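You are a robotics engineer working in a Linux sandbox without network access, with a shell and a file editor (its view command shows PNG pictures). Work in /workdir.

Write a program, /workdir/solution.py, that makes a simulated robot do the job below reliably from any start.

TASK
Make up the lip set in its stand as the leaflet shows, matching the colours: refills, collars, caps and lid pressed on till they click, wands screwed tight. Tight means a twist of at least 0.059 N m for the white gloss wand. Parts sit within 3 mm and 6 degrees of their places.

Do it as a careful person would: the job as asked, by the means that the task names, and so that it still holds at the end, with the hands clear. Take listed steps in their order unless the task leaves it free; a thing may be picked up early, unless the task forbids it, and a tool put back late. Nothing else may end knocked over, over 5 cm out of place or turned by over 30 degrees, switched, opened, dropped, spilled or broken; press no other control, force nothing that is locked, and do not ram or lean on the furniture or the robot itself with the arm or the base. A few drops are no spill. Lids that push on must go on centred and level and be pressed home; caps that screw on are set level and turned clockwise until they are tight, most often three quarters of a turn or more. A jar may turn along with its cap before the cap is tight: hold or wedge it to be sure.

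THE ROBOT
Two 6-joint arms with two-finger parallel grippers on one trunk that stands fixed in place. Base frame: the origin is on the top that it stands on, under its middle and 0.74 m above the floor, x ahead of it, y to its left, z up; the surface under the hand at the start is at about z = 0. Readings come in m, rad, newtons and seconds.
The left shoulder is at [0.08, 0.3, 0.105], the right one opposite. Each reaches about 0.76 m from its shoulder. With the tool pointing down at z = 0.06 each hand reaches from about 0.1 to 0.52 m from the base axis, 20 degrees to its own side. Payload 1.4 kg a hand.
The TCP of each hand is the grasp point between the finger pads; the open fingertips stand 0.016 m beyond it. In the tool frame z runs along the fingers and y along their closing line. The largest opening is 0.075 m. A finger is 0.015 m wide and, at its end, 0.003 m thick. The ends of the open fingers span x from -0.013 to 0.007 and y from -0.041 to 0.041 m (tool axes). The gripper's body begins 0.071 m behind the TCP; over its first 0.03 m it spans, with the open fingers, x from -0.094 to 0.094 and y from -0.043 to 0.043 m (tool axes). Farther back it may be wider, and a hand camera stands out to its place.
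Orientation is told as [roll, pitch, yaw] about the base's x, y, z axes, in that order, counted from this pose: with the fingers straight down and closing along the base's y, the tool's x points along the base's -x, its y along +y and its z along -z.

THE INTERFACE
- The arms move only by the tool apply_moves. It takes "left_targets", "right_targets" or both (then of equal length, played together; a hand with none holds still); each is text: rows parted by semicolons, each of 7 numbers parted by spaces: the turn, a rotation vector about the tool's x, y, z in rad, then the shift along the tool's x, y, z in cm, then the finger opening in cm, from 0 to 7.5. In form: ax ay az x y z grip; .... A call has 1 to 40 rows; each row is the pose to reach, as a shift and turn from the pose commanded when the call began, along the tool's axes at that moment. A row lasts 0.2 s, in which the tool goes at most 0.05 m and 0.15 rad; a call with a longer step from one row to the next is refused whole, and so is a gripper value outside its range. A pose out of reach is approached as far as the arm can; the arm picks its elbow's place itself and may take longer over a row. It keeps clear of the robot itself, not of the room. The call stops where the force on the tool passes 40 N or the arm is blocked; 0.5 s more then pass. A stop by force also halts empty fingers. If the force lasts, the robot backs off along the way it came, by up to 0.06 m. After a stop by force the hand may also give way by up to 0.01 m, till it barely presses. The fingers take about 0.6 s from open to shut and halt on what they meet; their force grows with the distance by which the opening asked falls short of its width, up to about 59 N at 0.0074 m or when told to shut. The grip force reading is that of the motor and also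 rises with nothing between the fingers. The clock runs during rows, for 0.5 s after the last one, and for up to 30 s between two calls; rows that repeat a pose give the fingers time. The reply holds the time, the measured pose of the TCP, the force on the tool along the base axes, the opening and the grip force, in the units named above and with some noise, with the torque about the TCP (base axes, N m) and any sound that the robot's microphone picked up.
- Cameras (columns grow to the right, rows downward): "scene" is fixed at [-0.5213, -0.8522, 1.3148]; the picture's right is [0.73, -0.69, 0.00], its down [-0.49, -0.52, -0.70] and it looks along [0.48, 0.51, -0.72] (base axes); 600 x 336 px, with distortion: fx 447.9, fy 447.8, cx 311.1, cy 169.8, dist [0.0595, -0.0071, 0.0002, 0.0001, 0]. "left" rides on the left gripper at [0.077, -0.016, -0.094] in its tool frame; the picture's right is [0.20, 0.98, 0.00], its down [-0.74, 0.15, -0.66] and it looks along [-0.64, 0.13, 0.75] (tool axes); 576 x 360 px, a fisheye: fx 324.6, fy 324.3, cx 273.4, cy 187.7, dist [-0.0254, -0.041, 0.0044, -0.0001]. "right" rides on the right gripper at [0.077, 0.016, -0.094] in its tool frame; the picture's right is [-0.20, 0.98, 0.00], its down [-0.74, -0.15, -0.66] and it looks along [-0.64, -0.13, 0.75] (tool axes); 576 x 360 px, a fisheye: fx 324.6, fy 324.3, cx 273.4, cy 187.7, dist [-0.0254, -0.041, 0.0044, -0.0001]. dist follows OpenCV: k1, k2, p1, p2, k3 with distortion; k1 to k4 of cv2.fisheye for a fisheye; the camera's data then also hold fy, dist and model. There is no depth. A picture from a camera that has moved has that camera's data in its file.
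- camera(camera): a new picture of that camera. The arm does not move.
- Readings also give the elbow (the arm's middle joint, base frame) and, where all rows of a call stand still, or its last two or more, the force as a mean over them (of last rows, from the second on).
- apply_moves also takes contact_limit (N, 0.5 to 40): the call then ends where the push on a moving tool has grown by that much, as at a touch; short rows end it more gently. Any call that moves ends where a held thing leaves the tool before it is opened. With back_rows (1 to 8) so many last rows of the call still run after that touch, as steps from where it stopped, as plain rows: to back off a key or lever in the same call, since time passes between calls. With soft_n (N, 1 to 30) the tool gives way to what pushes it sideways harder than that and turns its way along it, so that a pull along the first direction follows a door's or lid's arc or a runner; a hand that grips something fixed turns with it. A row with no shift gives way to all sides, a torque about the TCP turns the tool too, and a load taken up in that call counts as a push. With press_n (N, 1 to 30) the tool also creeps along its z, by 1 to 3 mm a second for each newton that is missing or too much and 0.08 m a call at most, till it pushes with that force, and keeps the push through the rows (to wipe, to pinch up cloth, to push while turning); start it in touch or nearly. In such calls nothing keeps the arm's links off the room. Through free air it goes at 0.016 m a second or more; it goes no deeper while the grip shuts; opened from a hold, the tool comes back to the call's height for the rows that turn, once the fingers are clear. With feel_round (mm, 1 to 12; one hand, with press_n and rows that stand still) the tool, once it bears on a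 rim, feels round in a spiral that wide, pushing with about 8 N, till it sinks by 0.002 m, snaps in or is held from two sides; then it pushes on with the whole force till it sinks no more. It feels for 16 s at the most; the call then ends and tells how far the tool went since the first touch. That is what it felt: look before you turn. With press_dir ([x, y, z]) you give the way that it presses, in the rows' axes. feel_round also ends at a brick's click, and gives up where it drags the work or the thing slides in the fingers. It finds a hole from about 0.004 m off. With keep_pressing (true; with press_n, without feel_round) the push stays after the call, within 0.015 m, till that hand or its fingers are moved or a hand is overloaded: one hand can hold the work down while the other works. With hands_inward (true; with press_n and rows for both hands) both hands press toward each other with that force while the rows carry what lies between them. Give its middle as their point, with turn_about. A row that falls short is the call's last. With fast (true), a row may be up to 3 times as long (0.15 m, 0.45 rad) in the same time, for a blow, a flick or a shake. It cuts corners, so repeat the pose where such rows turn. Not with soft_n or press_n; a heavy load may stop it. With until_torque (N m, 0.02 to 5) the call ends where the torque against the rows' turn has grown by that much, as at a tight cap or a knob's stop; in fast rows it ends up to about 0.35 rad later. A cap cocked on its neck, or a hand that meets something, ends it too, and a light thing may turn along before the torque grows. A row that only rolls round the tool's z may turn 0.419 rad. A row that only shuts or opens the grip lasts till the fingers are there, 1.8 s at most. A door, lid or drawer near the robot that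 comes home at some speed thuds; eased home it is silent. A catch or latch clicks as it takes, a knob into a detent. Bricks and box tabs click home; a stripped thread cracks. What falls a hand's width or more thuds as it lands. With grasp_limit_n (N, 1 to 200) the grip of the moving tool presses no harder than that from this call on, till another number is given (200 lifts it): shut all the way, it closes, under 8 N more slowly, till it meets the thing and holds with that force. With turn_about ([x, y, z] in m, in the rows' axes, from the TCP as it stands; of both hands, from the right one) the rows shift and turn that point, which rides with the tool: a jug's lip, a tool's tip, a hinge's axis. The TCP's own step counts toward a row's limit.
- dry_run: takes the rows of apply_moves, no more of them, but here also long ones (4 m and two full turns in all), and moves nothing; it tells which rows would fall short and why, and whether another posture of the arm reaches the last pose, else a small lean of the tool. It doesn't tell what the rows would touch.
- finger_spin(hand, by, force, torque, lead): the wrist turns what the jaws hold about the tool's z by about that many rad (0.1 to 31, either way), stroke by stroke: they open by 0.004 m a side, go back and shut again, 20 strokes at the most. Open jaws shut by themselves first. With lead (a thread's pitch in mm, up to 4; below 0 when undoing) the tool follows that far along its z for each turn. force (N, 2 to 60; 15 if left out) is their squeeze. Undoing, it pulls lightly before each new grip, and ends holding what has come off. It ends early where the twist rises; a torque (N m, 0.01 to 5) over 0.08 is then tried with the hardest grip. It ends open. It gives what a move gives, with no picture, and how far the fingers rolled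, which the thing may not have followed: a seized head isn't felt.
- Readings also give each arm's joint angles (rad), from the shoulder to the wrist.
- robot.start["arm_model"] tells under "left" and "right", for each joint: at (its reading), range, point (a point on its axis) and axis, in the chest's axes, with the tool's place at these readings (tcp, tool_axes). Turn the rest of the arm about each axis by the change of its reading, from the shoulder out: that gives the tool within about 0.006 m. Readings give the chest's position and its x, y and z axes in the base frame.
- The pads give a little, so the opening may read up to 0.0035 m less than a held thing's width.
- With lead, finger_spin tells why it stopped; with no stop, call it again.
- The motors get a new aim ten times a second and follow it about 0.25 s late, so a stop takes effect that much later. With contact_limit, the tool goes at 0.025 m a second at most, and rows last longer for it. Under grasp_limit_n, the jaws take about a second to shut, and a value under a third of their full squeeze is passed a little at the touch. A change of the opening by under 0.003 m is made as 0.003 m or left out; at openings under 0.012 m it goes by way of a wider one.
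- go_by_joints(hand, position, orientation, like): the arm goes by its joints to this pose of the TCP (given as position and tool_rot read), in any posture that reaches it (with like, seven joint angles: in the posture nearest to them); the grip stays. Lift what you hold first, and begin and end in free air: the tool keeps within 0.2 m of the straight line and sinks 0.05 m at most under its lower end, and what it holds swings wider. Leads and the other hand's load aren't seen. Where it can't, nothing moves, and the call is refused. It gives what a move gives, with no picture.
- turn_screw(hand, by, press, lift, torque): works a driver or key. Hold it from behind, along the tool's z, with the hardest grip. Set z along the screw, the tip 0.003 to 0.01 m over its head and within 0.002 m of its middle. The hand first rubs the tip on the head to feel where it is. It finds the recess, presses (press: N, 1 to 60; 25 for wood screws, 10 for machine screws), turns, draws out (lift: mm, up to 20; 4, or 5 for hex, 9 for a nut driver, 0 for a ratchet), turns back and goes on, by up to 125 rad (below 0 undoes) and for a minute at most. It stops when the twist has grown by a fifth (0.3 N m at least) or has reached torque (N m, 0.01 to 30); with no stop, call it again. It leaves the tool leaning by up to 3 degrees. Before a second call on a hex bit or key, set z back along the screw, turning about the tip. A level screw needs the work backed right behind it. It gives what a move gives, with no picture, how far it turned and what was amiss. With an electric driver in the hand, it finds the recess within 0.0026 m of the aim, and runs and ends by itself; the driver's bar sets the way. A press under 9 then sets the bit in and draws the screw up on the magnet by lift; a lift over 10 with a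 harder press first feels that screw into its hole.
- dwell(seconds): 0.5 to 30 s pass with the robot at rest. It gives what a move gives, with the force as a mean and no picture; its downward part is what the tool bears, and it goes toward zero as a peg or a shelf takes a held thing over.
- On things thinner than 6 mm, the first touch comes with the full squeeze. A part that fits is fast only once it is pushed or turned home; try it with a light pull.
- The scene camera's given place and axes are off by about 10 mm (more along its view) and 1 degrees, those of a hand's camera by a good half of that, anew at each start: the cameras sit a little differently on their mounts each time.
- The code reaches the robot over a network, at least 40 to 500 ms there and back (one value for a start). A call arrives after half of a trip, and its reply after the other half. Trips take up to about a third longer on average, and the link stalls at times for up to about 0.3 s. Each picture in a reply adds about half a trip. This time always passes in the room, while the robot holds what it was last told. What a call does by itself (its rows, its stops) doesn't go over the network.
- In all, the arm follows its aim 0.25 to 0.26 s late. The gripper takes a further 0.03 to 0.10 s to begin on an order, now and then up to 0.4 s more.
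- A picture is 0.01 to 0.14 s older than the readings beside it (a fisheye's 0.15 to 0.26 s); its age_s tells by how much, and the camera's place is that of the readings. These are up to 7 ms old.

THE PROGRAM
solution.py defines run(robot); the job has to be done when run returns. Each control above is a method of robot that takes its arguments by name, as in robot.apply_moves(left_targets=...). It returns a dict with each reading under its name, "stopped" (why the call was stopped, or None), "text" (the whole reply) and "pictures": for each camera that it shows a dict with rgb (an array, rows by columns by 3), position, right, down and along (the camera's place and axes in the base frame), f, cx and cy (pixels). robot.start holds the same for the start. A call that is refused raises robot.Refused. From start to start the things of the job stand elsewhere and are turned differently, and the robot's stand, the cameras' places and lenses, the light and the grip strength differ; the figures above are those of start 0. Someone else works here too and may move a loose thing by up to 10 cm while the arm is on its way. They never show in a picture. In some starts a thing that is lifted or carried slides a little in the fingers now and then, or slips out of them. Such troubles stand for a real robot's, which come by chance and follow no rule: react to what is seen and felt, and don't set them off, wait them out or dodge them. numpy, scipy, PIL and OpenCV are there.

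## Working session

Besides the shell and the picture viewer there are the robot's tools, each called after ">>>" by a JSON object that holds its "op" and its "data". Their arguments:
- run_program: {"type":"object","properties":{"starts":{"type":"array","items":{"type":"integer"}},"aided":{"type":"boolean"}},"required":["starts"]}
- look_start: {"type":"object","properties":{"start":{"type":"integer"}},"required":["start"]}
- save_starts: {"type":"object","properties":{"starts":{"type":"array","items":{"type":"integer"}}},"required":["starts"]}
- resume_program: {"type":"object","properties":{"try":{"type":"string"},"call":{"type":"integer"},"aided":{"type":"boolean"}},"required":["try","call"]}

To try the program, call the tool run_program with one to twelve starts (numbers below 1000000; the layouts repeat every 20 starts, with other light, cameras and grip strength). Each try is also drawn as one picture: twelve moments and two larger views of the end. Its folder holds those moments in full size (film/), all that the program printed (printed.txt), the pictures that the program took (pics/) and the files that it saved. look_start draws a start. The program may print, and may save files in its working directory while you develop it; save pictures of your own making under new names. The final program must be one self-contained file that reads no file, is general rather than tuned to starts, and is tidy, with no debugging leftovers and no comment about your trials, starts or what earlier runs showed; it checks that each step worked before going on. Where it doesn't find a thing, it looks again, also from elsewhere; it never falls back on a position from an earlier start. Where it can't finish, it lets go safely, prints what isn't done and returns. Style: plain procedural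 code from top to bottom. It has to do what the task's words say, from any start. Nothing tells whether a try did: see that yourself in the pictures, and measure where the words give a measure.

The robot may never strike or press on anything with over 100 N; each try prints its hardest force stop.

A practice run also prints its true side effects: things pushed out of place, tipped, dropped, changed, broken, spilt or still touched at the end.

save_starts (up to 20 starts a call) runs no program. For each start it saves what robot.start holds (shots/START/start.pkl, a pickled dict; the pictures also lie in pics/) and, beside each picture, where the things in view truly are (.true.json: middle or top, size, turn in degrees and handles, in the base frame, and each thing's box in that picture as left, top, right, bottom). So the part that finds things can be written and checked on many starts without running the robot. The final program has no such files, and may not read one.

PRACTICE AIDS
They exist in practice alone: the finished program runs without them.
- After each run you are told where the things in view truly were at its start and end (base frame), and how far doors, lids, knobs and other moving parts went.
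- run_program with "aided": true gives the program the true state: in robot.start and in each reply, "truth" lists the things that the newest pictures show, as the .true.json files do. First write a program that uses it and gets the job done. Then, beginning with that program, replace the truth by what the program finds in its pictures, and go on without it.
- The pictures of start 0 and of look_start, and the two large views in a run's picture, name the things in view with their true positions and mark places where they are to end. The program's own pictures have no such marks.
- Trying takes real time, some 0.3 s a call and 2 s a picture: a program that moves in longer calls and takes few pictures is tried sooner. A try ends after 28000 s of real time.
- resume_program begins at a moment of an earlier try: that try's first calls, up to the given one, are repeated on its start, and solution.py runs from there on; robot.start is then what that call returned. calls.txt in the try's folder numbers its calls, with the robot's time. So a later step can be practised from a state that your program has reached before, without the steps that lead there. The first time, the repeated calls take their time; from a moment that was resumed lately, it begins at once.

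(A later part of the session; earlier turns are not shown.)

```bash
cd /workdir; cat src/b_move.py
```

```text
# ---------------------------------------------------------------- moving

def unsettle(arm, spread):
    world.cov[arm.slots, arm.slots][DRIFT, DRIFT] += np.diag(np.square(spread * np.ones(6)))


def read(reply):
    """Takes in the readings of both arms. What is known of an arm's errors fades as it moves."""
    world.reply = reply
    for arm in world.arms:
        roll, pitch, yaw = reply[f'{arm.name}_tool_rot']
        arm.reading = pose(reply[f'{arm.name}_position'], about(2, yaw) @ about(1, pitch) @ about(0, roll) @ DOWN)
        q = solve_joints(arm, arm.reading)
        moved = np.zeros(6) if arm.q is None else q - arm.q
        arm.q, arm.gap = q, reply[f'{arm.name}_finger_gap']
        keep = np.exp(-norm(moved) / 2)
        fade = np.ones(len(world.x))
        fade[arm.slots][DRIFT] = keep
        world.x *= fade
        world.cov *= np.outer(fade, fade)
        unsettle(arm, np.hypot(DRIFT_SPREAD * np.sqrt(1 - keep ** 2) * (norm(moved) > .01),
                               np.minimum(.3 * abs(moved), .0012)))
    return reply


def send(arm, aims, **options):
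    """Plays joint aims as rows, adding rows where a step would be too long."""
    start, rows = inv(arm.commanded), []
    for aim in np.clip(aims, LOWEST + .002, HIGHEST - .002):
        step = untwist(inv(chain(arm, arm.aim)[0]) @ chain(arm, aim)[0])
        count = int(max(norm(step[:3]) / .13, norm(step[3:]) / .04, abs(aim - arm.aim).max() / .2)) + 1
        rows += list(np.linspace(arm.aim, aim, count + 1)[1:])
        arm.aim = aim.copy()
    for first in range(0, len(rows), 40):
        tools = [chain(arm, q)[0] for q in rows[first:first + 40]]
        text = ';'.join(' '.join(f'{v:.5f}' for v in np.r_[untwist(start @ tool) * [1, 1, 1, 100, 100, 100],
                                                          arm.opening * 100]) for tool in tools)
        reply = read(world.robot.apply_moves(**{f'{arm.name}_targets': text}, **options))
        world.heard += reply['text'].count('snap')
        arm.commanded, start = tools[-1], inv(tools[-1])
        if 'out of reach' in reply['text']:
            reply['stopped'] = 'out of reach'
        if reply['stopped']:
            arm.commanded, arm.aim, arm.adrift = arm.reading, arm.q.copy(), True
            unsettle(arm, .003)
            break
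    return reply


def resting_aim(arm, q=None):
    """The aim that pulls no joint either way."""
    return (arm.q if q is None else q) + arm.lead.mean(0)


def follow(arm, path, least=.002):
    """Goes through joint readings, each aim leading by the joint's friction; shorter moves are left out."""
    if abs(np.clip(path[-1], LOWEST, HIGHEST) - path[-1]).max() > .03:
        raise Setback(f'the {arm.name} arm cannot reach there')
    aims, last, way = [], arm.q.copy(), np.zeros(6)
    for q in path:
        moving = abs(q - last) > least
        way = np.where(moving, np.sign(q - last), way)
        last = np.where(moving, q, last)
        aims.append(last + np.choose(way.astype(int) + 1, [arm.lead[0], arm.lead.mean(0), arm.lead[1]]))
    reply = send(arm, aims + aims[-1:] * 2 + [resting_aim(arm, last)])
    arm.side_of_play = np.where(way != 0, way, arm.side_of_play)
    if reply['stopped']:
        raise Setback(f'the {arm.name} arm was stopped: {reply["stopped"]}')
    for j in np.flatnonzero(way):
        row = int(way[j] > 0)
        learnt = arm.lead[row, j] + .4 * np.clip(last[j] - arm.q[j], -.008, .008)
        arm.lead[row, j] = np.clip(learnt, LEAD[row, j] - .015, LEAD[row, j] + .015)


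def line(start, end, step=.02):
    """Poses along a straight line."""
    turn = Rotation.from_matrix(end[:3, :3] @ start[:3, :3].T).as_rotvec()
    shift = end[:3, 3] - start[:3, 3]
    count = int(max(norm(shift) / step, norm(turn) / .12)) + 1
    return [pose(start[:3, 3] + shift * k, Rotation.from_rotvec(turn * k).as_matrix() @ start[:3, :3])
            for k in np.arange(1, count + 1) / count]


def glide(arm, tool, step=.02):
    follow(arm, [joints_for(arm, each) for each in line(tool_of(arm), tool, step)])


def reach(arm, tool, within=1.2 * MM, step=.02):
    """Glides to a pose and corrects until the tool is there."""
    for _ in range(4):
        miss = untwist(inv(tool_of(arm)) @ tool)
        if norm(miss[3:]) < within and norm(miss[:3]) < within * 10:
            break
        glide(arm, tool, step)


def set_fingers(arm, opening, **options):
    arm.opening = opening
    return send(arm, [arm.aim] * 2, **options)


def hand_pose(at, yaw, tilt):
    """The tool at a point, its fingers leaning by tilt away from its camera."""
    return pose(at, about(2, yaw) @ about(1, -tilt) @ DOWN)


def bearing(arm, at):
    return np.arctan2(at[1] - arm.shoulder[1], at[0] - arm.shoulder[0])


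def tilt_of(tool):
    return np.arctan2(-tool[2, 0], -tool[2, 2])


def reachable_pose(arm, at, yaw, tilt):
    """The hand's pose with at least this tilt that the arm can take."""
    while tilt < 70 * DEG and joint_room(joints_for(arm, hand_pose(at, yaw, tilt))) < .05:
        tilt += 2 * DEG
    return hand_pose(at, yaw, tilt)


def cruise(arm):
    """The height at which the hand and what it holds pass over everything."""
    return .155 + (max(0, GRIPS[arm.held.kind][0] * MM - .012) if arm.held else 0)


def travel(arm, goal):
    """Goes up, across and down to the goal."""
    start, height = tool_of(arm), cruise(arm)
    ends = []
    for tool in (start, goal):
        out = tool[:3, 3] - arm.shoulder
        ends.append(np.array([bearing(arm, tool[:3, 3]), np.hypot(out[0], out[1]), tool[2, 3],
                              wrapped(yaw_of(tool) - bearing(arm, tool[:3, 3])), tilt_of(tool)]))
    tops = [np.where(np.arange(5) == 2, np.maximum(end, height), end) for end in ends]
    path = []
    for a, b, step in ((ends[0], tops[0], .025), (tops[0], tops[1], .035), (tops[1], ends[1], .025)):
        count = int(max(norm((b - a)[:3] * [a[1], 1, 1]) / step, abs(b - a)[3:].max() / .12) + .9)
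        for swing, out, z, yaw, tilt in np.linspace(a, b, count + 1)[1:]:
            at = np.r_[arm.shoulder[:2] + out * np.array([np.cos(swing), np.sin(swing)]), z]
            path.append(joints_for(arm, reachable_pose(arm, at, swing + yaw, tilt)))
        path += path[-1:]
    follow(arm, path[:-2] + [joints_for(arm, goal)])


def lookout(arm, out, inward, askew):
    """A pose over the table: so far out from the shoulder, swung inward and turned further inward by so many degrees."""
    swing = -arm.side * inward * DEG
    at = np.r_[arm.shoulder[:2] + out * np.array([np.cos(swing), np.sin(swing)]), cruise(arm) + .015]
    return reachable_pose(arm, at, swing - arm.side * askew * DEG, 0)


def park(arm):
    place = raised(lookout(arm, .22, -35, 0), .02)
    if norm((tool_of(arm) - place)[:3, 3]) > .03:
        travel(arm, reachable_pose(arm, place[:3, 3], yaw_of(place), 0))


def other_arm(arm):
    return world.arms[arm is world.arms[0]]


def take_command(arm):
    """Lifts the hand by its joints, after which the commanded pose is known."""
    tool = reachable_pose(arm, arm.reading[:3, 3] + [0, 0, .02], yaw_of(arm.reading), 0)
    roll_pitch_yaw = Rotation.from_matrix(tool[:3, :3] @ DOWN).as_euler('xyz')
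    read(world.robot.go_by_joints(hand=arm.name, position=tool[:3, 3].tolist(), orientation=roll_pitch_yaw.tolist()))
    arm.commanded, arm.aim, arm.adrift = tool, solve_joints(arm, tool), False
```

```bash
cd /workdir; cat src/c_see.py
```

```text
# ---------------------------------------------------------------- shapes as the camera sees them

def dots(a, b, spacing):
    """Points along a straight edge, with its direction."""
    a, b = np.array(a, float), np.array(b, float)
    count = max(2, round(norm(b - a) / spacing))
    share = .5 + .92 * ((np.arange(count)[:, None] + .5) / count - .5)
    return np.hstack([(a + (b - a) * share) * MM, np.tile((b - a) / norm(b - a), (count, 1))])


def corners(x, y, half_x, half_y, z):
    return [(x + i * half_x, y + j * half_y, z) for i, j in ((-1, -1), (1, -1), (1, 1), (-1, 1))]


def outline(points, spacing):
    return np.vstack([dots(a, b, spacing) for a, b in zip(points, points[1:] + points[:1])])


def ring(radius, z):
    angle = np.linspace(0, 2 * np.pi, int(12 + 1.5 * radius), endpoint=False)
    cos, sin = np.cos(angle), np.sin(angle)
    return np.c_[radius * cos * MM, radius * sin * MM, np.full_like(cos, z * MM), -sin, cos, 0 * cos]


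def fixed_edges(kind):
    edges, pieces = [], PIECES[kind]
    for i, (form, a, b, foot, top, _) in enumerate(pieces):
        if form == 'box':
            spacing = 6 if kind == 'stand' else 3.5
            low, high = corners(0, 0, a, b, foot), corners(0, 0, a, b, top)
            edges.append(outline(high, spacing))
            if kind != 'stand':
                edges += [outline(low, spacing)] + [dots(p, q, 4) for p, q in zip(low, high)]
        else:
            if i == 0 or pieces[i - 1][2] != a:
                edges.append(ring(a, foot))
            if kind != 'refill' or i == 0:
                edges.append(ring(b, top))
    if kind in BORES:
        edges.append(ring(BORES[kind], pieces[-1][4]))
    if kind == 'stand':
        edges += [outline(corners(x, y, 9, 3, 30), 4) for x, y in MARKS]
    return np.vstack(edges)


def solids(kind):
    out = []
    for form, a, b, foot, top, _ in PIECES[kind]:
        if form == 'box':
            out.append(hull(np.array(corners(0, 0, a, b, foot) + corners(0, 0, a, b, top)) * MM))
        else:
            angle = np.arange(20) * np.pi / 10
            out.append(hull([np.array([r * np.cos(t), r * np.sin(t), z]) * MM
                             for t in angle for r, z in ((a, foot), (b, top))]))
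    return out


EDGES = {kind: fixed_edges(kind) for kind in PIECES}
SOLIDS = {kind: solids(kind) for kind in PIECES}
RIMS = {colour: outline(corners(x, y, width / 2, width / 2, 30), 3.5) for colour, (x, y, width) in POCKETS.items()}

# A finger's outline (mm): x, distance from its pad's plane, z. First the one on the camera's side.
FINGERS = np.array([[[3.6, .1, 16.2], [5.4, 2.3, 14.7], [5.3, 7.2, -12.6], [5.2, 24.6, -54.3],
                     [5.4, 24.5, -60.7], [-10.4, -.1, 14], [-54.1, 1, -46.6]],
                    [[4, .3, 15.8], [5.6, 2.4, 14.8], [5.7, 7.1, -12.4], [5.8, 22.5, -49.5],
                     [4.4, 23.9, -60.7], [-8.3, .3, 15.3], [-54.5, .6, -46.2]]])
FINGER_SOLIDS = [
    [[4, 0, 16.2], [5.5, 2.4, 15], [-9.4, 0, 15], [-9.4, 1.5, 14], [5.5, 0, -12.6], [5.5, 7.2, -12.6], [-29.5, 0, -12.6]],
    [[5.5, 0, -12.6], [5.5, 7.2, -12.6], [-29.5, 0, -12.6], [5.5, 24.6, -54], [5.5, 0, -75], [5.5, 24.6, -75],
     [-54.5, 0, -46.5], [-75, 0, -75], [-75, 20, -75]],
    [[-58, 0, -43], [-96, 0, -54], [-96, 24, -54], [-96, 0, -75], [-96, 24, -75], [-58, 0, -75]]]


def on_finger(points, sign, gap):
    return np.array(points, float) * [1, sign, 1] + [0, sign * gap / MM / 2, 0]


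def finger_edges(arm):
    edges = []
    for finger, sign in zip(FINGERS, (-arm.side, arm.side)):
        p = on_finger(finger, sign, arm.gap)
        edges += [dots(p[a], p[b], spacing) for a, b, spacing in ((1, 2, 3), (2, 3, 3), (3, 4, 3), (5, 6, 5), (0, 5, 4))]
    return np.vstack(edges)


def block(xs, ys, zs):
    return hull(np.array(list(product(xs, ys, zs))) * MM)


def gripper_solids(gap):
    fingers = [hull(on_finger(piece, sign, gap) * MM) for piece in FINGER_SOLIDS for sign in (-1, 1)]
    return fingers + [block((-96, 7), (-45, 45), (-64, -200))]


def edges_of(kind, eye):
    """Edge points and directions in a thing's own frame, with the outlines of round pieces as seen from eye."""
    edges, toward, away = [EDGES[kind]], np.arctan2(eye[1], eye[0]), np.hypot(eye[0], eye[1]) / MM
    for form, a, b, foot, top, _ in PIECES[kind]:
        if form == 'round':
            aside = np.arccos(np.clip((a + (b - a) / (top - foot) * (eye[2] / MM - foot)) / max(away, 1e-6), -1, 1))
            for t in (toward + aside, toward - aside):
                cos, sin = np.cos(t), np.sin(t)
                edges.append(dots((a * cos, a * sin, foot), (b * cos, b * sin, top), 2.5))
    if kind == 'stand':
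        filled = [t.colour for t in world.things if t.parent is not None and t.parent.kind == 'stand']
        edges += [rim for colour, rim in RIMS.items() if colour not in filled]
    return np.vstack(edges)


# ---------------------------------------------------------------- pictures

def take_picture(arm, shot=None):
    shot = shot or world.robot.camera(camera=arm.name)['pictures'][arm.name]
    rgb = cv2.GaussianBlur(shot['rgb'].astype(np.float32), (0, 0), .6)
    smooth = cv2.GaussianBlur(np.sqrt(rgb + 10), (0, 0), .8)
    du, dv = (cv2.Sobel(smooth, cv2.CV_32F, *order, ksize=3) for order in ((1, 0), (0, 1)))
    uu, uv, vv = (cv2.transform(a * b, np.ones((1, 3))) for a, b in ((du, du), (du, dv), (dv, dv)))
    scale = max(.5, 3 * float(np.sqrt(np.median((uu + vv)[::4, ::4]))))
    across = [np.sqrt(np.maximum(uu * np.float32(np.cos(t) ** 2) + uv * np.float32(np.sin(2 * t))
                                 + vv * np.float32(np.sin(t) ** 2), 0)) for t in np.arange(8) * np.pi / 8]
    sharp = [np.maximum(across[k] - across[k - 4], 0) for k in range(8)]
    sharp = [m / (m + 2 * scale) for m in sharp]
    wide = [cv2.GaussianBlur(m, (0, 0), 2) for m in sharp]
    grain = float(np.median(norm(rgb[::3, 2::3] - rgb[::3, :-2:3], axis=2)))
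    return Bag(arm=arm, rgb=rgb, sharp=np.array(sharp), wide=np.array(wide), grain=max(grain, 1.5),
               focal=np.array([shot['f'], shot['fy']]), centre=np.array([shot['cx'], shot['cy']]),
               dist=np.array(shot['dist']), size=np.array(rgb.shape[1::-1]))


def project(pic, points):
    off = np.maximum(np.hypot(points[..., 0], points[..., 1]), 1e-12)
    angle = np.minimum(np.arctan2(off, points[..., 2]), 1.3)
    bent = angle * (1 + angle ** 2 * np.polyval(pic.dist[::-1], angle ** 2))
    return points[..., :2] * (bent / off)[..., None] * pic.focal + pic.centre


def in_picture(pic, pixels, border=5):
    return (((pixels > border) & (pixels < pic.size - 1 - border)).all(-1)
            & (norm(pixels - pic.centre, axis=-1) < .94 * pic.focal[0]))


def sample(image, pixels):
    flat = pixels.astype(np.float32).reshape(len(pixels), -1, 2)
    out = cv2.remap(image, flat, None, cv2.INTER_LINEAR, borderMode=cv2.BORDER_REPLICATE)
    return out.reshape(pixels.shape[:-1] + image.shape[2:])


def screens(arm):
    """All that may hide something from the arm's camera: owner, frame (from the camera's), solids, bounding ball."""
    return [(None, mount_of(arm), gripper_solids(arm.gap), None)] + screens_of(world.things, camera_of(arm))


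def screens_of(things, camera):
    out = []
    for thing in things:
        frame, top = inv(place_of(thing)) @ camera, PIECES[thing.kind][-1][4] * MM
        radius = np.hypot(top / 2, 1.42 * max(piece[1] for piece in PIECES[thing.kind]) * MM) + 2 * MM
        out.append((thing, frame, SOLIDS[thing.kind], (mapped(inv(frame), (0, 0, top / 2)), radius)))
    return out


def in_sight(points, owner, blockers):
    """Which of a thing's points (camera frame) nothing hides."""
    clear = np.ones(len(points), bool)
    rays = points / norm(points, axis=1, keepdims=True)
    for thing, frame, pieces, ball in blockers:
        near = clear if ball is None else clear & (ball[0] @ ball[0] - (rays @ ball[0]) ** 2 < ball[1] ** 2)
        if near.any():
            margin = -.25 * MM if thing is owner else .8 * MM
            own = mapped(frame, points[near])
            clear[near] = ~np.any([hides(planes, frame[:3, 3], own, margin) for planes in pieces], axis=0)
    return clear


def seen_edges(pic, thing, blockers):
    """The edges of a thing that should show in the picture, in its own frame."""
    if thing.kind == 'arm':
        return finger_edges(thing)
    frame = inv(camera_of(pic.arm)) @ place_of(thing)
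    edges = edges_of(thing.kind, inv(frame)[:3, 3])
    edges = edges[edges[:, 2] >= thing.sunk_to - 1e-6]
    edges = edges[in_picture(pic, project(pic, mapped(frame, edges[:, :3])))]
    return edges[in_sight(mapped(frame, edges[:, :3]), thing, blockers)]


def drawn(pic, thing, edges):
    """Pixels and normals of edge points, and how the pixels move with the thing's twist before the camera."""
    frame = inv(camera_of(pic.arm)) @ place_of(thing)
    points = mapped(frame, edges[:, :3])
    pixels = project(pic, points)
    shift = np.stack([project(pic, points + step) - pixels for step in np.eye(3) * 1e-6], 2) / 1e-6
    along = np.einsum('nij,nj->ni', shift, edges[:, 3:] @ frame[:3, :3].T)
    normals = along[:, ::-1] * [1, -1] / np.maximum(norm(along, axis=1, keepdims=True), 1e-9)
    return pixels, normals, np.concatenate([np.cross(points[:, None], shift), shift], 2)


def find_edges(pic, pixels, normals, reach_px):
    """How far along its normal each point's edge lies, and a weight for its contrast."""
    steps = np.arange(-reach_px - 1.5, reach_px + 1.6, .5)
    centres = pixels[:, None] + normals[:, None] * steps[:, None]
    aside = normals[:, None, ::-1] * [1, -1]
    profile = sum(sample(pic.rgb, centres + k * aside) for k in (-1.5, 0, 1.5)) / 3
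    slope = norm(profile[:, 3:] - profile[:, :-3], axis=2)
    steps = (steps[3:] + steps[:-3]) / 2
    peak = (slope[:, 1:-1] >= slope[:, :-2]) & (slope[:, 1:-1] > slope[:, 2:])
    merit = peak * np.sqrt(slope[:, 1:-1]) * np.exp(-(steps[1:-1] / reach_px) ** 2)
    best, rows = merit.argmax(1) + 1, np.arange(len(pixels))
    before, top, after = (slope[rows, best + k] for k in (-1, 0, 1))
    offset = steps[best] + .25 * (before - after) / np.minimum(before - 2 * top + after, -1e-6)
    weight = np.clip((top - 1.2 * pic.grain) / (3 * pic.grain), 0, 1) * (merit.max(1) > 0) * in_picture(pic, pixels, 2)
    return np.where(weight > 0, offset, 0), weight


# ---------------------------------------------------------------- fitting the state to a picture

def edge_score(maps, pixels, normals):
    """Mean edge strength under sets of edge points (the last axis but one)."""
    facing = np.round(np.arctan2(normals[..., 1], normals[..., 0]) * 8 / np.pi).astype(int) % 8
    u = np.clip(pixels[..., 0] + .5, 0, maps.shape[2] - 1).astype(np.int32)
    v = np.clip(pixels[..., 1] + .5, 0, maps.shape[1] - 1).astype(np.int32)
    return maps[facing, v, u].mean(-1)


def search(pic, group, root, rounds):
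    """Tries out the ways in which the picture of a group is most in doubt, and moves the state to the best.

    root is a square root of the state's covariance; what is left of it is returned.
    """
    for _ in range(rounds):
        moves = motion_in_view(pic.arm, [thing for thing, _ in group])
        parts = [drawn(pic, thing, edges) for thing, edges in group]
        thin = slice(None, None, sum(len(edges) for _, edges in group) // 160 + 1)
        pixels, normals = (np.vstack([part[k] for part in parts])[thin] for k in (0, 1))
        flow = np.concatenate([part[2] @ (move @ root) for part, move in zip(parts, moves)])[thin]
        _, sizes, ways = np.linalg.svd(np.einsum('ni,nis->ns', normals, flow), full_matrices=False)
        sizes, ways = sizes[:3] / np.sqrt(len(pixels)), ways[:3]
        if sizes[0] < .6:
            break
        step = max(.9, np.prod(6.4 * np.maximum(sizes, .3)) ** (1 / 3) / 24)
        ticks = [np.arange(-int(3.2 * size / step), int(3.2 * size / step) + 1) * step / max(size, 1e-9) for size in sizes]
        tries = np.stack(np.meshgrid(*ticks), -1).reshape(-1, 3).astype(np.float32)
        shifts = (tries @ (flow @ ways.T).reshape(-1, 3).T.astype(np.float32)).reshape(len(tries), -1, 2)
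        score = edge_score(pic.wide if sizes[0] > 2 else pic.sharp, pixels.astype(np.float32) + shifts, normals)
        best = tries[(score * (1 - .012 * (tries ** 2).sum(1))).argmax()]
        world.x = world.x + root @ (best @ ways)
        root = root - (root @ ways.T) * (1 - np.minimum(1, max(step, .25 * sizes[0]) * .55 / np.maximum(sizes, 1e-9))) @ ways
    return root


def square_root(cov):
    values, vectors = np.linalg.eigh(cov)
    kept = values > 1e-14
    return vectors[:, kept] * np.sqrt(values[kept])


def refine(pic, group, prior, root, reach_px):
    """One pass of the filter's update from the edges near the drawn ones. Returns the covariance after it."""
    moves = motion_in_view(pic.arm, [thing for thing, _ in group])
    found = []
    for (thing, edges), move in zip(group, moves):
        pixels, normals, flow = drawn(pic, thing, edges)
        outward = pixels - pixels.mean(0)
        bias = np.c_[.15 * normals, .35 * (normals * outward).sum(1) / norm(outward, axis=1).mean()]
        found.append((thing, np.einsum('ni,nis->ns', normals, flow), move, bias, *find_edges(pic, pixels, normals, reach_px)))
    start = world.x
    for _ in range(3):
        grip, pull = np.eye(root.shape[1]), 0
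        for thing, slopes, move, bias, offset, weight in found:
            left = offset - slopes @ (move @ (world.x - start))
            thing.support = np.mean((abs(left) < .9) * np.minimum(1, 2 * weight))
            trust = weight / (1 + (left / (.3 * reach_px)) ** 2) ** 2 / .4 ** 2
            # All edges of one thing share a small bias in place and size, which their number does not average out.
            both = np.c_[slopes, bias, offset + slopes @ (move @ (start - prior))]
            sums = both.T @ (both * trust[:, None])
            sums -= sums[:, 6:9] @ np.linalg.solve(sums[6:9, 6:9] + np.eye(3), sums[6:9])
            lever = move @ root
            grip = grip + lever.T @ sums[:6, :6] @ lever
            pull = pull + lever.T @ sums[:6, 9]
        world.x = prior + root @ np.linalg.solve(grip, pull)
    return root @ np.linalg.solve(grip, root.T)


def visible_group(pic, things):
    blockers = screens(pic.arm)
    group = [(thing, seen_edges(pic, thing, blockers)) for thing in things]
    return [(thing, edges) for thing, edges in group if len(edges) >= (60 if thing.kind == 'stand' else 14)]


def fit(pic, things):
    """Corrects the state by a picture, noting the things that showed and those that should have but did not.

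    Returns the share of the standing things' edges that were found.
    """
    prior, root, pic.missing = world.x.copy(), square_root(world.cov), []
    group = visible_group(pic, things)
    standing = [each for each in group if not rides_on(each[0], pic.arm)]
    rest = search(pic, standing, root, 3) if standing else root
    for each in sorted(group, key=lambda each: -len(each[1])):
        rest = search(pic, [each], rest, 2)
    cov, group = world.cov, visible_group(pic, things)
    for reach_px in (3, 2, 2, 1.5):
        if not group:
            world.x, cov = prior, world.cov
            break
        cov = refine(pic, group, prior, root, reach_px)
        if reach_px == 2:
            pic.missing += [t for t, _ in group if t.kind != 'arm' and t.support < (.4 if t.kind == 'stand' else .25)]
            group = [each for each in group if not among(each[0], pic.missing)]
    world.cov, pic.shown = cov, [thing for thing, _ in group]
    return np.average([t.support for t, _ in standing], weights=[len(edges) for _, edges in standing]) if standing else 1.


def among(thing, things):
    return any(thing is other for other in things)


def look(arm, pic=None):
    """Takes a picture and fits the state to it, with more doubt about the arm and its load if the picture fits badly."""
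    pic, trials = pic or take_picture(arm), []
    for thing in world.things:
        if thing.parent is None:
            loosen(thing, [0, 0, .002, .00015, .00015, 0])
    things = [t for t in world.things if not any(rides_on(t, other) for other in world.arms if other is not arm)]
    x, cov = world.x, world.cov
    for doubt in (0, .012, .03):
        world.x, world.cov = x.copy(), cov.copy()
        unsettle(arm, doubt)
        if arm.held:
            loosen(arm.held, doubt * np.array([.3, 5, .3, .1, 0, .13]), pose(PAD))
        share = min(fit(pic, things), arm.held.support + .1 if arm.held else 1)
        trials.append((share - 8 * doubt, world.x, world.cov, pic.shown, pic.missing, [t.support for t in things]))
        if trials[-1][0] > .5:
            break
    pic.share, world.x, world.cov, pic.shown, pic.missing, supports = max(trials, key=lambda trial: trial[0])
    pic.trials = len(trials)
    for thing, support in zip(things, supports):
        thing.support = support
    return pic


def wake(robot):
    """Sets up the state, takes command of both arms and finds how their cameras sit from the fingers' outlines."""
    world.__dict__.update(robot=robot, x=np.zeros(0), cov=np.zeros((0, 0)), things=[], lost=[], fixtures=[], heard=0)
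    world.arms = [new_arm('left', 1), new_arm('right', -1)]
    read(robot.start)
    for arm in world.arms:
        fit(take_picture(arm, robot.start['pictures'][arm.name]), [arm])
```

```bash
cd /workdir; cat src/d_plan.py src/e_find.py
```

```text
# ---------------------------------------------------------------- planning a grip

def things_of(kind):
    return [thing for thing in world.things if thing.kind == kind]


def grip_of(kind, tilt):
    """The tool's pose in the frame of a part that it grips at this tilt."""
    height = GRIPS[kind][0] * MM + .007 * np.sin(tilt) + .005 * np.cos(tilt)
    return hand_pose((0, 0, height), 0, tilt) @ pose(-PAD)


def open_width(kind):
    return (GRIPS[kind][1] + 14) * MM


def square_to(frame, yaw, kind):
    """An upright frame at the same place, turned to the yaw or, for a square part, as near to it as its faces allow."""
    return upright(frame[:3, 3], yaw + wrapped(yaw_of(frame) - yaw, np.pi / 2) * (kind in SQUARE))


def mouth_on(holder, thing):
    """The mouth that takes the thing, in the holder's frame."""
    x, y, _ = POCKETS[thing.colour] if holder.kind == 'stand' else (0, 0, 0)
    return pose((x * MM, y * MM, FITS[thing.kind].mouth))


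def low_side(arm, mouth, kind):
    """The side of a part that goes in first: toward the shoulder, for a square one the nearest corner."""
    angle = bearing(arm, mouth[:3, 3])
    if kind in SQUARE:
        angle += wrapped(yaw_of(mouth) + np.pi / 4 - angle, np.pi / 2)
    return -np.array([np.cos(angle), np.sin(angle), 0])


def leaning(frame, low, angle):
    """A frame tipped about its origin so that its side toward low sinks."""
    return pose(frame[:3, 3], Rotation.from_rotvec(np.cross((0, 0, angle), low)).as_matrix() @ frame[:3, :3])


def surroundings(arm, thing, holder, around):
    """What a hand that works on a thing has to keep clear of: its own solids, the things near, and points on them."""
    camera = block((63, 103), np.array([-20, 20]) - 16 * arm.side, (-121, -81))
    hand = gripper_solids(open_width(thing.kind)) + gripper_solids(GRIPS[thing.kind][1] * MM)[:-1] + [camera]
    near = [t for t in world.things if t is not thing and t.kind != 'stand' and not (holder and holder.kind != 'stand' and rides_on(t, holder))
            and norm(place_of(t)[:2, 3] - around[:2]) < .2]
    points = [mapped(place_of(t), EDGES[t.kind][::2, :3]) for t in near] + [world.fixtures]
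    return hand, near, np.vstack(points)


def pose_cost(arm, tools, target, hand, near, points):
    """How awkward it is to work on a target point through these poses of the tool, of which the first is the lowest."""
    rooms = [joint_room(joints_for(arm, tool)) for tool in tools]
    camera = tools[1] @ arm.mount
    if min(rooms) < .04 or (tools[0] @ arm.mount)[2, 3] < .058 or body_room(arm, tools[0]) < .008:
        return np.inf
    own = np.vstack([mapped(inv(tool), points) for tool in tools[:2]])
    own = own[(own[:, 2] < .03) & (abs(own[:, 1]) < .07)]
    clear = min((own @ planes[:, :3].T + planes[:, 3]).max(1).min(initial=1) for planes in hand)
    spots = mapped(inv(camera), target + np.array(corners(0, 0, .006, .006, 0)))
    hidden = 1 - in_sight(spots, None, screens_of(near, camera)).mean()
    askew = wrapped(yaw_of(tools[0]) - bearing(arm, target))
    return (max(0, .009 - clear) / .003) ** 2 + 4 * hidden + .7 * askew ** 2 + 8 * max(0, .15 - min(rooms))


def best_yaws(arm, thing, frame, holder, tilts):
    """For each tilt the cost and the best yaw of the hand to take a thing from a frame, or to fit it into a holder's mouth."""
    kind, scene = thing.kind, surroundings(arm, thing, holder, frame[:3, 3])
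    yaws = bearing(arm, frame[:3, 3]) + np.linspace(-1, 1, 11) * 100 * DEG
    places = {round(yaw_of(place), 3): place for place in (square_to(frame, yaw, kind) for yaw in yaws)}.values()
    out = []
    for tilt in tilts:
        options = []
        for place in places:
            if holder is None:
                stations = [place, place, raised(place, lift_of(thing))]
            else:
                fit = FITS[kind]
                stations = [raised(place, -fit.depth), leaning(place, low_side(arm, place, kind), fit.lean), raised(place, fit.over)]
            tools = [station @ grip_of(kind, tilt) for station in stations]
            options.append((pose_cost(arm, tools, frame[:3, 3] + [0, 0, thing.sunk_to * (holder is None)], *scene), yaw_of(place)))
        out.append(min(options))
    return np.array(out)


def lift_of(thing):
    """How far a thing has to rise to be free."""
    return thing.sunk_to + .008


TILTS = np.arange(4, 41, 4) * DEG


def best_move(arm, picks, puts):
    costs = picks[:, 0] + puts[:, 0] + (TILTS / (20 * DEG)) ** 3 + .3 * (TILTS < 6 * DEG)
    best = costs.argmin()
    return Bag(arm=arm, cost=costs[best], tilt=TILTS[best], pick_yaw=picks[best, 1], put_yaw=puts[best, 1], spot=None)


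def free_spots():
    """Places where a part can be set down: where parts stood on the trays, and on the table between the trays."""
    parts = [t for t in world.things if t.kind != 'stand']
    spots = [np.r_[t.home[:2, 3], TRAY] for t in parts if t.kind not in ('wand', 'refill')]
    spots += [np.array([x, y, 0]) for x in np.arange(.18, .4, .04) for y in np.arange(-.16, .17, .04)
              if min(norm(t.home[:2, 3] - (x, y)) for t in parts) > .11]
    stand = inv(place_of(things_of('stand')[0]))
    return [spot for spot in spots if (abs(mapped(stand, spot)[:2]) > (.15, .095)).any()
            and all(norm(place_of(t)[:2, 3] - spot[:2]) > .05 for t in parts)]


def plan(thing, holder):
    """The best way to bring a thing to its holder; if that is awkward, the first leg by way of the other arm."""
    mouth = place_of(holder) @ mouth_on(holder, thing)
    picks = [best_yaws(arm, thing, place_of(thing), None, TILTS) for arm in world.arms]
    puts = [best_yaws(arm, thing, mouth, holder, TILTS) for arm in world.arms]
    best = min((best_move(*each) for each in zip(world.arms, picks, puts)), key=lambda move: move.cost)
    if best.cost > 5 and thing.kind != 'wand':
        first, second = (int(np.argmin([best_move(None, each, np.zeros_like(each)).cost for each in ends])) for ends in (picks, puts))
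        arms = world.arms[first], world.arms[second]
        for spot in sorted(free_spots(), key=lambda spot: sum(norm(spot - arm.shoulder) ** 4 for arm in arms))[:4]:
            there = [best_yaws(arm, thing, upright(spot, 0), None, TILTS) for arm in arms]
            move = best_move(arms[0], picks[first], there[0])
            move.cost += best_move(arms[1], there[1], puts[second]).cost + 2
            if move.cost < best.cost:
                best, best.spot = move, spot
    if best.cost > 40:
        raise Setback(f'there is no room to handle the {label(thing)}')
    return best


def jobs():
    """The leaflet's steps in their order: the kind of part and the colour of the pocket where it belongs."""
    for kind in FITS:
        base = kind if FITS[kind].holder == 'stand' else FITS[kind].holder
        for colour in COLOURS[base]:
            yield kind, colour


def holder_for(kind, colour):
    return next(t for t in things_of(FITS[kind].holder) if t.kind == 'stand' or t.colour == colour)


def part_for(kind, colour):
    """A loose part for the job; like parts are taken from left to right."""
    parts = [t for t in things_of(kind) if not t.done and (kind not in COLOURS or t.colour == colour)]
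    return min(parts, key=lambda t: (t.failures, -t.home[1, 3]))


def note_fixtures():
    """Points on the leaflet, which leans back behind the trays."""
    back = np.median([t.home[0, 3] for t in things_of('cap') + things_of('wand')]) + .075
    middle = np.mean([t.home[1, 3] for t in things_of('cap') + things_of('wand')])
    world.fixtures = np.array([(back + .55 * z, middle + y, z) for z in np.arange(0, .2, .02) for y in np.arange(-.24, .25, .02)])


# ---------------------------------------------------------------- finding things

# Colours as logarithms: red over green, blue over green, and green over the picture's mean.
TONES = {'gold': (.22, -.52, -.1), 'white': (.05, -.05, .25), 'tray': (-.04, .06, -.55), 'green': (-.21, -.2, .06),
         'pink': (.59, .23, -.5), 'purple': (.54, .6, -1.15), 'red': (1.15, .16, -1.3), 'orange': (.64, -.48, -.57),
         'brown': (.4, -.11, -.94), 'teal': (-.86, 0, -.3), 'stone': (.05, -.04, .7), 'wood': (.13, -.25, .2)}
# The share of a thing's edges that has to show for it to count as found.
ENOUGH = {'stand': .7, 'pot': .55, 'cap': .72, 'lid': .68, 'case': .63, 'tube': .6, 'wand': .72, 'refill': .58, 'collar': .72}
RANGE = .38
# Parts that wait in a holder: the height of their foot over the tray, and how much of them it hides.
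RACKED = {'wand': (.006, .043), 'refill': (0, .008)}
# Viewpoints, as lookout takes them. The first one shows the stand.
VIEWS = np.array([(.3, 55, 0), (.25, 40, -35), (.2, -5, 35), (.25, 25, 0), (.25, 25, -35),
                  (.16, 10, 35), (.25, -20, 70), (.25, 10, -35), (.25, 40, 0), (.3, 10, -70)])


def tones_of(pic):
    logs = np.log(pic.rgb + 8)
    return np.dstack([logs[..., 0] - logs[..., 1], logs[..., 2] - logs[..., 1], logs[..., 1] - np.log(pic.rgb[..., 1].mean() + 8)])


def likeness(tones, colour):
    spread = (.2 + .24 * abs(TONES[colour][0]), .15 if colour == 'white' else .21, 1.3 if colour in ('gold', 'tray') else .7)
    return (1 / (1 + (((tones - TONES[colour]) / spread) ** 2).sum(-1) ** 2)).astype(np.float32)


def facing(feet, camera):
    """Axes at each point, x toward the camera and z up."""
    toward = (camera[:3, 3] - feet) * (1, 1, 0)
    toward /= norm(toward, axis=1, keepdims=True)
    return np.stack([toward, np.cross(UP, toward), np.broadcast_to(UP, toward.shape)], 1)


def body_tone(pic, thing):
    """The tone of a coloured part, or None if too little of it shows."""
    camera, foot = camera_of(pic.arm), place_of(thing)[:3, 3]
    points = mapped(inv(camera), foot + colour_points(thing)[thing.colour][0] @ facing(foot[None], camera)[0])
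    pixels = project(pic, points)
    pixels = pixels[in_picture(pic, pixels) & in_sight(points, None, [each for each in screens(pic.arm) if each[0] is not thing])]
    return np.median(sample(tones_of(pic), pixels), 0) if len(pixels) > 5 else None


def rays_of(pic, pixels):
    flat = (pixels - pic.centre) / pic.focal
    off, angles = np.maximum(norm(flat, axis=-1, keepdims=True), 1e-9), np.linspace(0, 1.3, 131)
    angle = np.interp(off, angles * (1 + angles ** 2 * np.polyval(pic.dist[::-1], angles ** 2)), angles)
    return np.concatenate([flat / off * np.sin(angle), np.cos(angle)], -1)


def unexplained(pic):
    """A map of the pixels that show neither the fingers nor a known thing."""
    pixels = np.stack(np.meshgrid(np.arange(1, pic.size[0], 3), np.arange(1, pic.size[1], 3)), -1)
    free = in_sight(rays_of(pic, pixels).reshape(-1, 3), None, screens(pic.arm)).reshape(pixels.shape[:2])
    free = cv2.erode((free & in_picture(pic, pixels, 1)).astype(np.float32), np.ones((2, 2)))
    return cv2.resize(free, tuple(pic.size), interpolation=cv2.INTER_NEAREST)


def table_grid(step):
    return np.stack(np.meshgrid(np.arange(.06, .58, step), np.arange(-.62, .56, step), indexing='ij'), -1)


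def stand_guesses(pic, free):
    """The places where the picture, seen from above, best matches the stand's top with its pockets."""
    step, grid = .004, table_grid(.004)
    pixels = project(pic, mapped(inv(camera_of(pic.arm)), np.dstack([grid, np.full(grid.shape[:2], top_of('stand'))])))
    bright = sample((2 * likeness(tones_of(pic), 'stone') - 1) * free, pixels) * in_picture(pic, pixels)
    around = np.stack(np.meshgrid(*[np.arange(-36, 37) * step / MM] * 2, indexing='ij'), -1)
    guesses = []
    for yaw in np.arange(0, 360, 6) * DEG:
        own = around @ about(2, yaw)[:2, :2]
        beyond = (abs(own) - PIECES['stand'][0][1:3]).max(2)
        template = np.where(beyond < 0, 1., -1. * (beyond < 24))
        for x, y, width in POCKETS.values():
            template[abs(own - (x, y)).max(2) < width / 2] = -2.
        match = cv2.filter2D(bright.astype(np.float32), -1, (template / abs(template).sum()).astype(np.float32))
        guesses.append((match.max(), upright((*grid.reshape(-1, 2)[match.argmax()], 0), yaw)))
    best = max(guesses, key=lambda guess: guess[0])[1]
    return [best, best @ upright((0, 0, 0), np.pi)]


def colour_points(thing):
    """By colour, points on the side of a part that faces along x, and points just beside it."""
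    out = {}
    for form, a, b, foot, top, colour in PIECES[thing.kind]:
        if colour != 'grey' and top * MM > RACKED.get(thing.kind, (0, 0))[1] + .002:
            on, beside = out.setdefault(thing.colour if colour == 'own' else colour, ([], []))
            for share in (.2, .5, .8):
                radius, z = a + (b - a) * share * (form == 'round'), foot + (top - foot) * share
                on += [(radius * np.cos(turn), radius * np.sin(turn), z) for turn in (-.7, 0, .7)]
                beside += [(0, side * (radius * (1.4 if form == 'box' else 1) + 3.5), z) for side in (-1, 1)]
            if foot == 0:
                beside += [(1.4 * a + 4, y * a, 0) for y in (-.5, .5)]
    radius = PIECES[thing.kind][-1][2]
    if thing.kind in ('collar', 'cap', 'lid', 'wand'):
        on += [(radius * .85 * np.cos(turn), radius * .85 * np.sin(turn), top) for turn in np.arange(8) * np.pi / 4]
    beside += [(-radius - 4, y * radius, top + 1) for y in (-.5, .5)]
    return {colour: [np.array(points) * MM for points in both] for colour, both in out.items()}


def colour_match(pic, thing, feet, maps, free):
    """How well the colours on and beside a part that stood at each of these points match the picture."""
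    camera, shares = camera_of(pic.arm), []
    axes = facing(feet, camera)
    for colour, both in colour_points(thing).items():
        on, beside = (project(pic, mapped(inv(camera), feet[:, None] + points @ axes)) for points in both)
        shown = np.maximum(sample(free, on).sum(1), .8 * on.shape[1])
        shares.append(sample(maps[colour], on).sum(1) / shown - .8 * sample(maps[colour], beside).mean(1))
    radius = 1.4 * PIECES[thing.kind][-(thing.kind == 'wand')][1] * MM + .008
    around = [(radius * np.cos(turn), radius * np.sin(turn), thing.sunk_to * .8) for turn in np.linspace(-1.2, 1.2, 5)]
    ground = maps['tray'] if thing.kind == 'wand' else np.maximum(maps['tray'], maps['wood'])
    return np.mean(shares[:1] + shares, 0) * sample(ground, project(pic, mapped(inv(camera), feet[:, None] + around @ axes))).mean(1)


def part_guesses(pic, thing, maps, free):
    """The points on the table where the colours best match the part."""
    grid, camera = table_grid(.003), camera_of(pic.arm)
    feet = np.dstack([grid, np.full(grid.shape[:2], TRAY + RACKED.get(thing.kind, (0, 0))[0])])
    colour, (on, _) = next(iter(colour_points(thing).items()))
    middles = project(pic, mapped(inv(camera), feet + on[:, 2].mean() * UP))
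    likely = (sample(cv2.dilate(maps[colour], np.ones((7, 7))), middles) > .55) & in_picture(pic, middles, 10)
    likely &= norm(grid - camera[:2, 3], axis=2) < RANGE
    if thing.home is not None:
        likely &= norm(grid - thing.local[:2, 3], axis=2) < .2
    score = np.zeros(likely.shape, np.float32)
    if likely.any():
        score[likely] = colour_match(pic, thing, feet[likely], maps, free)
    peaks = (score > .15) & (score == cv2.dilate(score, np.ones((11, 11))))
    return feet[peaks][np.argsort(-score[peaks])[:8]]


def sighted(pic, thing):
    """Counts a sighting of a thing on the table and notes its tone."""
    thing.sightings += 1
    if thing.sightings > 1 and thing.home is None:
        thing.home = place_of(thing)
    tone = body_tone(pic, thing) if thing.kind in COLOURS else None
    if tone is not None:
        thing.tones.append(tone)


def sort_colours(kind):
    """Shares out the colours among the loose parts of a kind as their tones match best."""
    parts = [t for t in world.things + world.lost if t.kind == kind and t.parent is None]

    def misfit(colours):
        return sum(norm((np.median(t.tones, 0) - TONES[colour]) / (.3, .12, .6)) ** 2 for t, colour in zip(parts, colours) if t.tones)

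    for thing, colour in zip(parts, min(permutations([t.colour for t in parts]), key=misfit)):
        thing.colour = colour


def turned_wrong(pic, thing):
    """Whether a square part would fit the picture clearly better at another yaw."""
    blockers, scores = screens(pic.arm), []
    for turn in np.array([0, 15, 22, 30, 37, 45, 53, 60, 68, 75]) * DEG:
        twin = Bag(**{**vars(thing), 'local': local_of(thing) @ upright((0, 0, 0), turn) @ inv(twist(world.x[thing.slots]))})
        edges = seen_edges(pic, twin, screens_of([twin], camera_of(pic.arm)) + [each for each in blockers if each[0] is not thing])
        scores.append(edge_score(pic.sharp, *drawn(pic, twin, edges)[:2]) if len(edges) > 30 else 0)
    return max(scores) > 1.12 * scores[0] > 0


def admit(pic, thing, places, doubt):
    """Fits a lost thing to the picture's edges near the best of some places, and keeps it there if they bear it out."""
    before, trials = (world.x.copy(), world.cov.copy(), thing.local), []
    riders = [t for t in world.lost if rides_on(t, thing)]
    world.things += riders
    nearby = np.zeros((len(world.x), 5))
    nearby[thing.slots][:5] = np.diag(doubt)
    for place in places:
        attach(thing, None, place, [0, 0, .3, .05, .05, .0005 if thing.home is None or thing.kind == 'stand' else .004])
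        group = visible_group(pic, [thing])
        if group:
            search(pic, group, nearby, 3)
            trials.append((edge_score(pic.sharp, *drawn(pic, *group[0])[:2]), place, world.x.copy()))
    thing.support = 0
    if trials:
        _, thing.local, world.x = max(trials, key=lambda trial: trial[0])
        prior, root = world.x.copy(), square_root(world.cov)
        prior[thing.slots] = 0
        for reach_px in (3, 2, 2, 1.5):
            group = visible_group(pic, [thing])
            if group:
                world.cov = refine(pic, group, prior, root, reach_px)
        whole = seen_edges(pic, thing, screens_of([thing], camera_of(pic.arm)))
        thing.support *= min(1, sum(len(edges) for _, edges in group) / (.7 * len(whole) + 1))
    if thing.support < ENOUGH[thing.kind]:
        world.x, world.cov, thing.local = before
        del world.things[-len(riders):]
        return False
    world.lost = [t for t in world.lost if not among(t, riders)]
    sighted(pic, thing)
    return True


def lose(thing):
    """Notes that a thing on the table is not where it was, nor what it carries."""
    thing.local, thing.sightings = local_of(thing), 0
    world.x[thing.slots] = 0
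    if thing.home is None:
        thing.tones = []
    world.lost += [t for t in world.things if rides_on(t, thing)]
    world.things = [t for t in world.things if not rides_on(t, thing)]


def discover(pic):
    """Looks through a picture for the things whose places are not known, the plainest kinds first."""
    free, tones, maps = unexplained(pic), tones_of(pic), {}
    for kind in ENOUGH:
        wanted = [t for t in world.lost if t.kind == kind and t.parent is None]
        if wanted and kind == 'stand':
            if admit(pic, wanted[0], stand_guesses(pic, free), [.03, .03, .04, .004, .004]):
                free = unexplained(pic)
            continue
        for thing in wanted:
            maps = maps or {colour: likeness(tones, colour) for colour in TONES}
            thing.sunk_to = RACKED.get(kind, (0, 0))[1]
            yaws = np.arange(5 if kind in SQUARE else 1) * np.pi / 10
            for foot in part_guesses(pic, thing, {colour: each * free for colour, each in maps.items()}, free):
                if admit(pic, thing, [upright(foot, yaw) for yaw in yaws], [.02, .02, .1 * (kind in SQUARE), .002, .002]):
                    free = unexplained(pic)
                    break


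def astray(pic, thing):
    """Whether a picture shows that a thing on the table does not stand as thought."""
    return among(thing, pic.missing) or (thing.kind in SQUARE and turned_wrong(pic, thing))


def take_stock(pic):
    """Counts the things that a picture bears out, gives up those that it doesn't, and looks for the lost ones."""
    for thing in pic.shown + pic.missing:
        if thing.parent is None and norm((place_of(thing) - camera_of(pic.arm))[:2, 3]) < RANGE:
            if astray(pic, thing) or (thing.sightings < 2 and thing.support < .4):
                lose(thing)
            elif thing.support > .75 * ENOUGH[thing.kind]:
                sighted(pic, thing)
    discover(pic)
    for kind in COLOURS:
        sort_colours(kind)


def list_things():
    for kind in PIECES:
        for colour in COLOURS.get(kind, [PIECES[kind][0][5]] * (1 if kind in ('stand', 'lid') else 3)):
            world.lost.append(Bag(kind=kind, colour=colour, slots=new_slots(np.zeros(6)), parent=None, local=np.eye(4),
                                  done=False, sunk_to=0., support=0., sightings=0, failures=0, tones=[], home=None))


def look_for(things):
    """Looks from one viewpoint after another, first near where the things were, till each has been seen twice."""
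    for shift in ((0, 0, 0), (.01, 13, -14)):
        views = [(arm, lookout(arm, *(view + shift))) for half in (VIEWS[:5], VIEWS[5:]) for arm in world.arms for view in half]
        views = [(arm, tool) for arm, tool in views if tilt_of(tool) < 40 * DEG]
        places = [place_of(t)[:2, 3] for t in things if t.sightings == 1 or (t.sightings == 0 and t.home is not None)]
        if places:
            views.sort(key=lambda each: norm(mapped(each[1], (-.07, 0, .1))[:2] - places, axis=1).min())
        for arm, tool in views:
            if all(thing.sightings > 1 for thing in things):
                return
            park(other_arm(arm))
            travel(arm, tool)
            pic = look(arm)
            take_stock(pic)
            note('view', arm.name, tool[:3, 3], 'known', len(world.things), 'unsure', [label(t) for t in things if t.sightings < 2][:4]); show(pic)
    unsure = [label(thing) for thing in things if thing.sightings < 2]
    if unsure:
        raise Setback('not found: ' + ', '.join(unsure))


def watch(arm, spot):
    """Looks, and gives up the step if a thing near a spot is not where it was."""
    pic = look(arm); show(pic)
    near = [t for t in pic.shown + pic.missing if t.parent is None and norm(place_of(t)[:2, 3] - spot[:2]) < .16]
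    moved = [t for t in near if astray(pic, t)]
    for thing in moved:
        lose(thing)
    if moved:
        discover(pic)
        raise Setback(f'the {label(moved[0])} is not where it was')
    return pic


def approach(arm, goal):
    """Travels to the pose that a function gives, with a look at that place before going down."""
    tool = goal()
    back = (cruise(arm) - tool[2, 3]) / -tool[2, 2]
    if back > .02:
        travel(arm, reachable_pose(arm, mapped(tool, (0, 0, -back)), yaw_of(tool), tilt_of(tool)))
        watch(arm, tool[:3, 3])
    travel(arm, goal())
```

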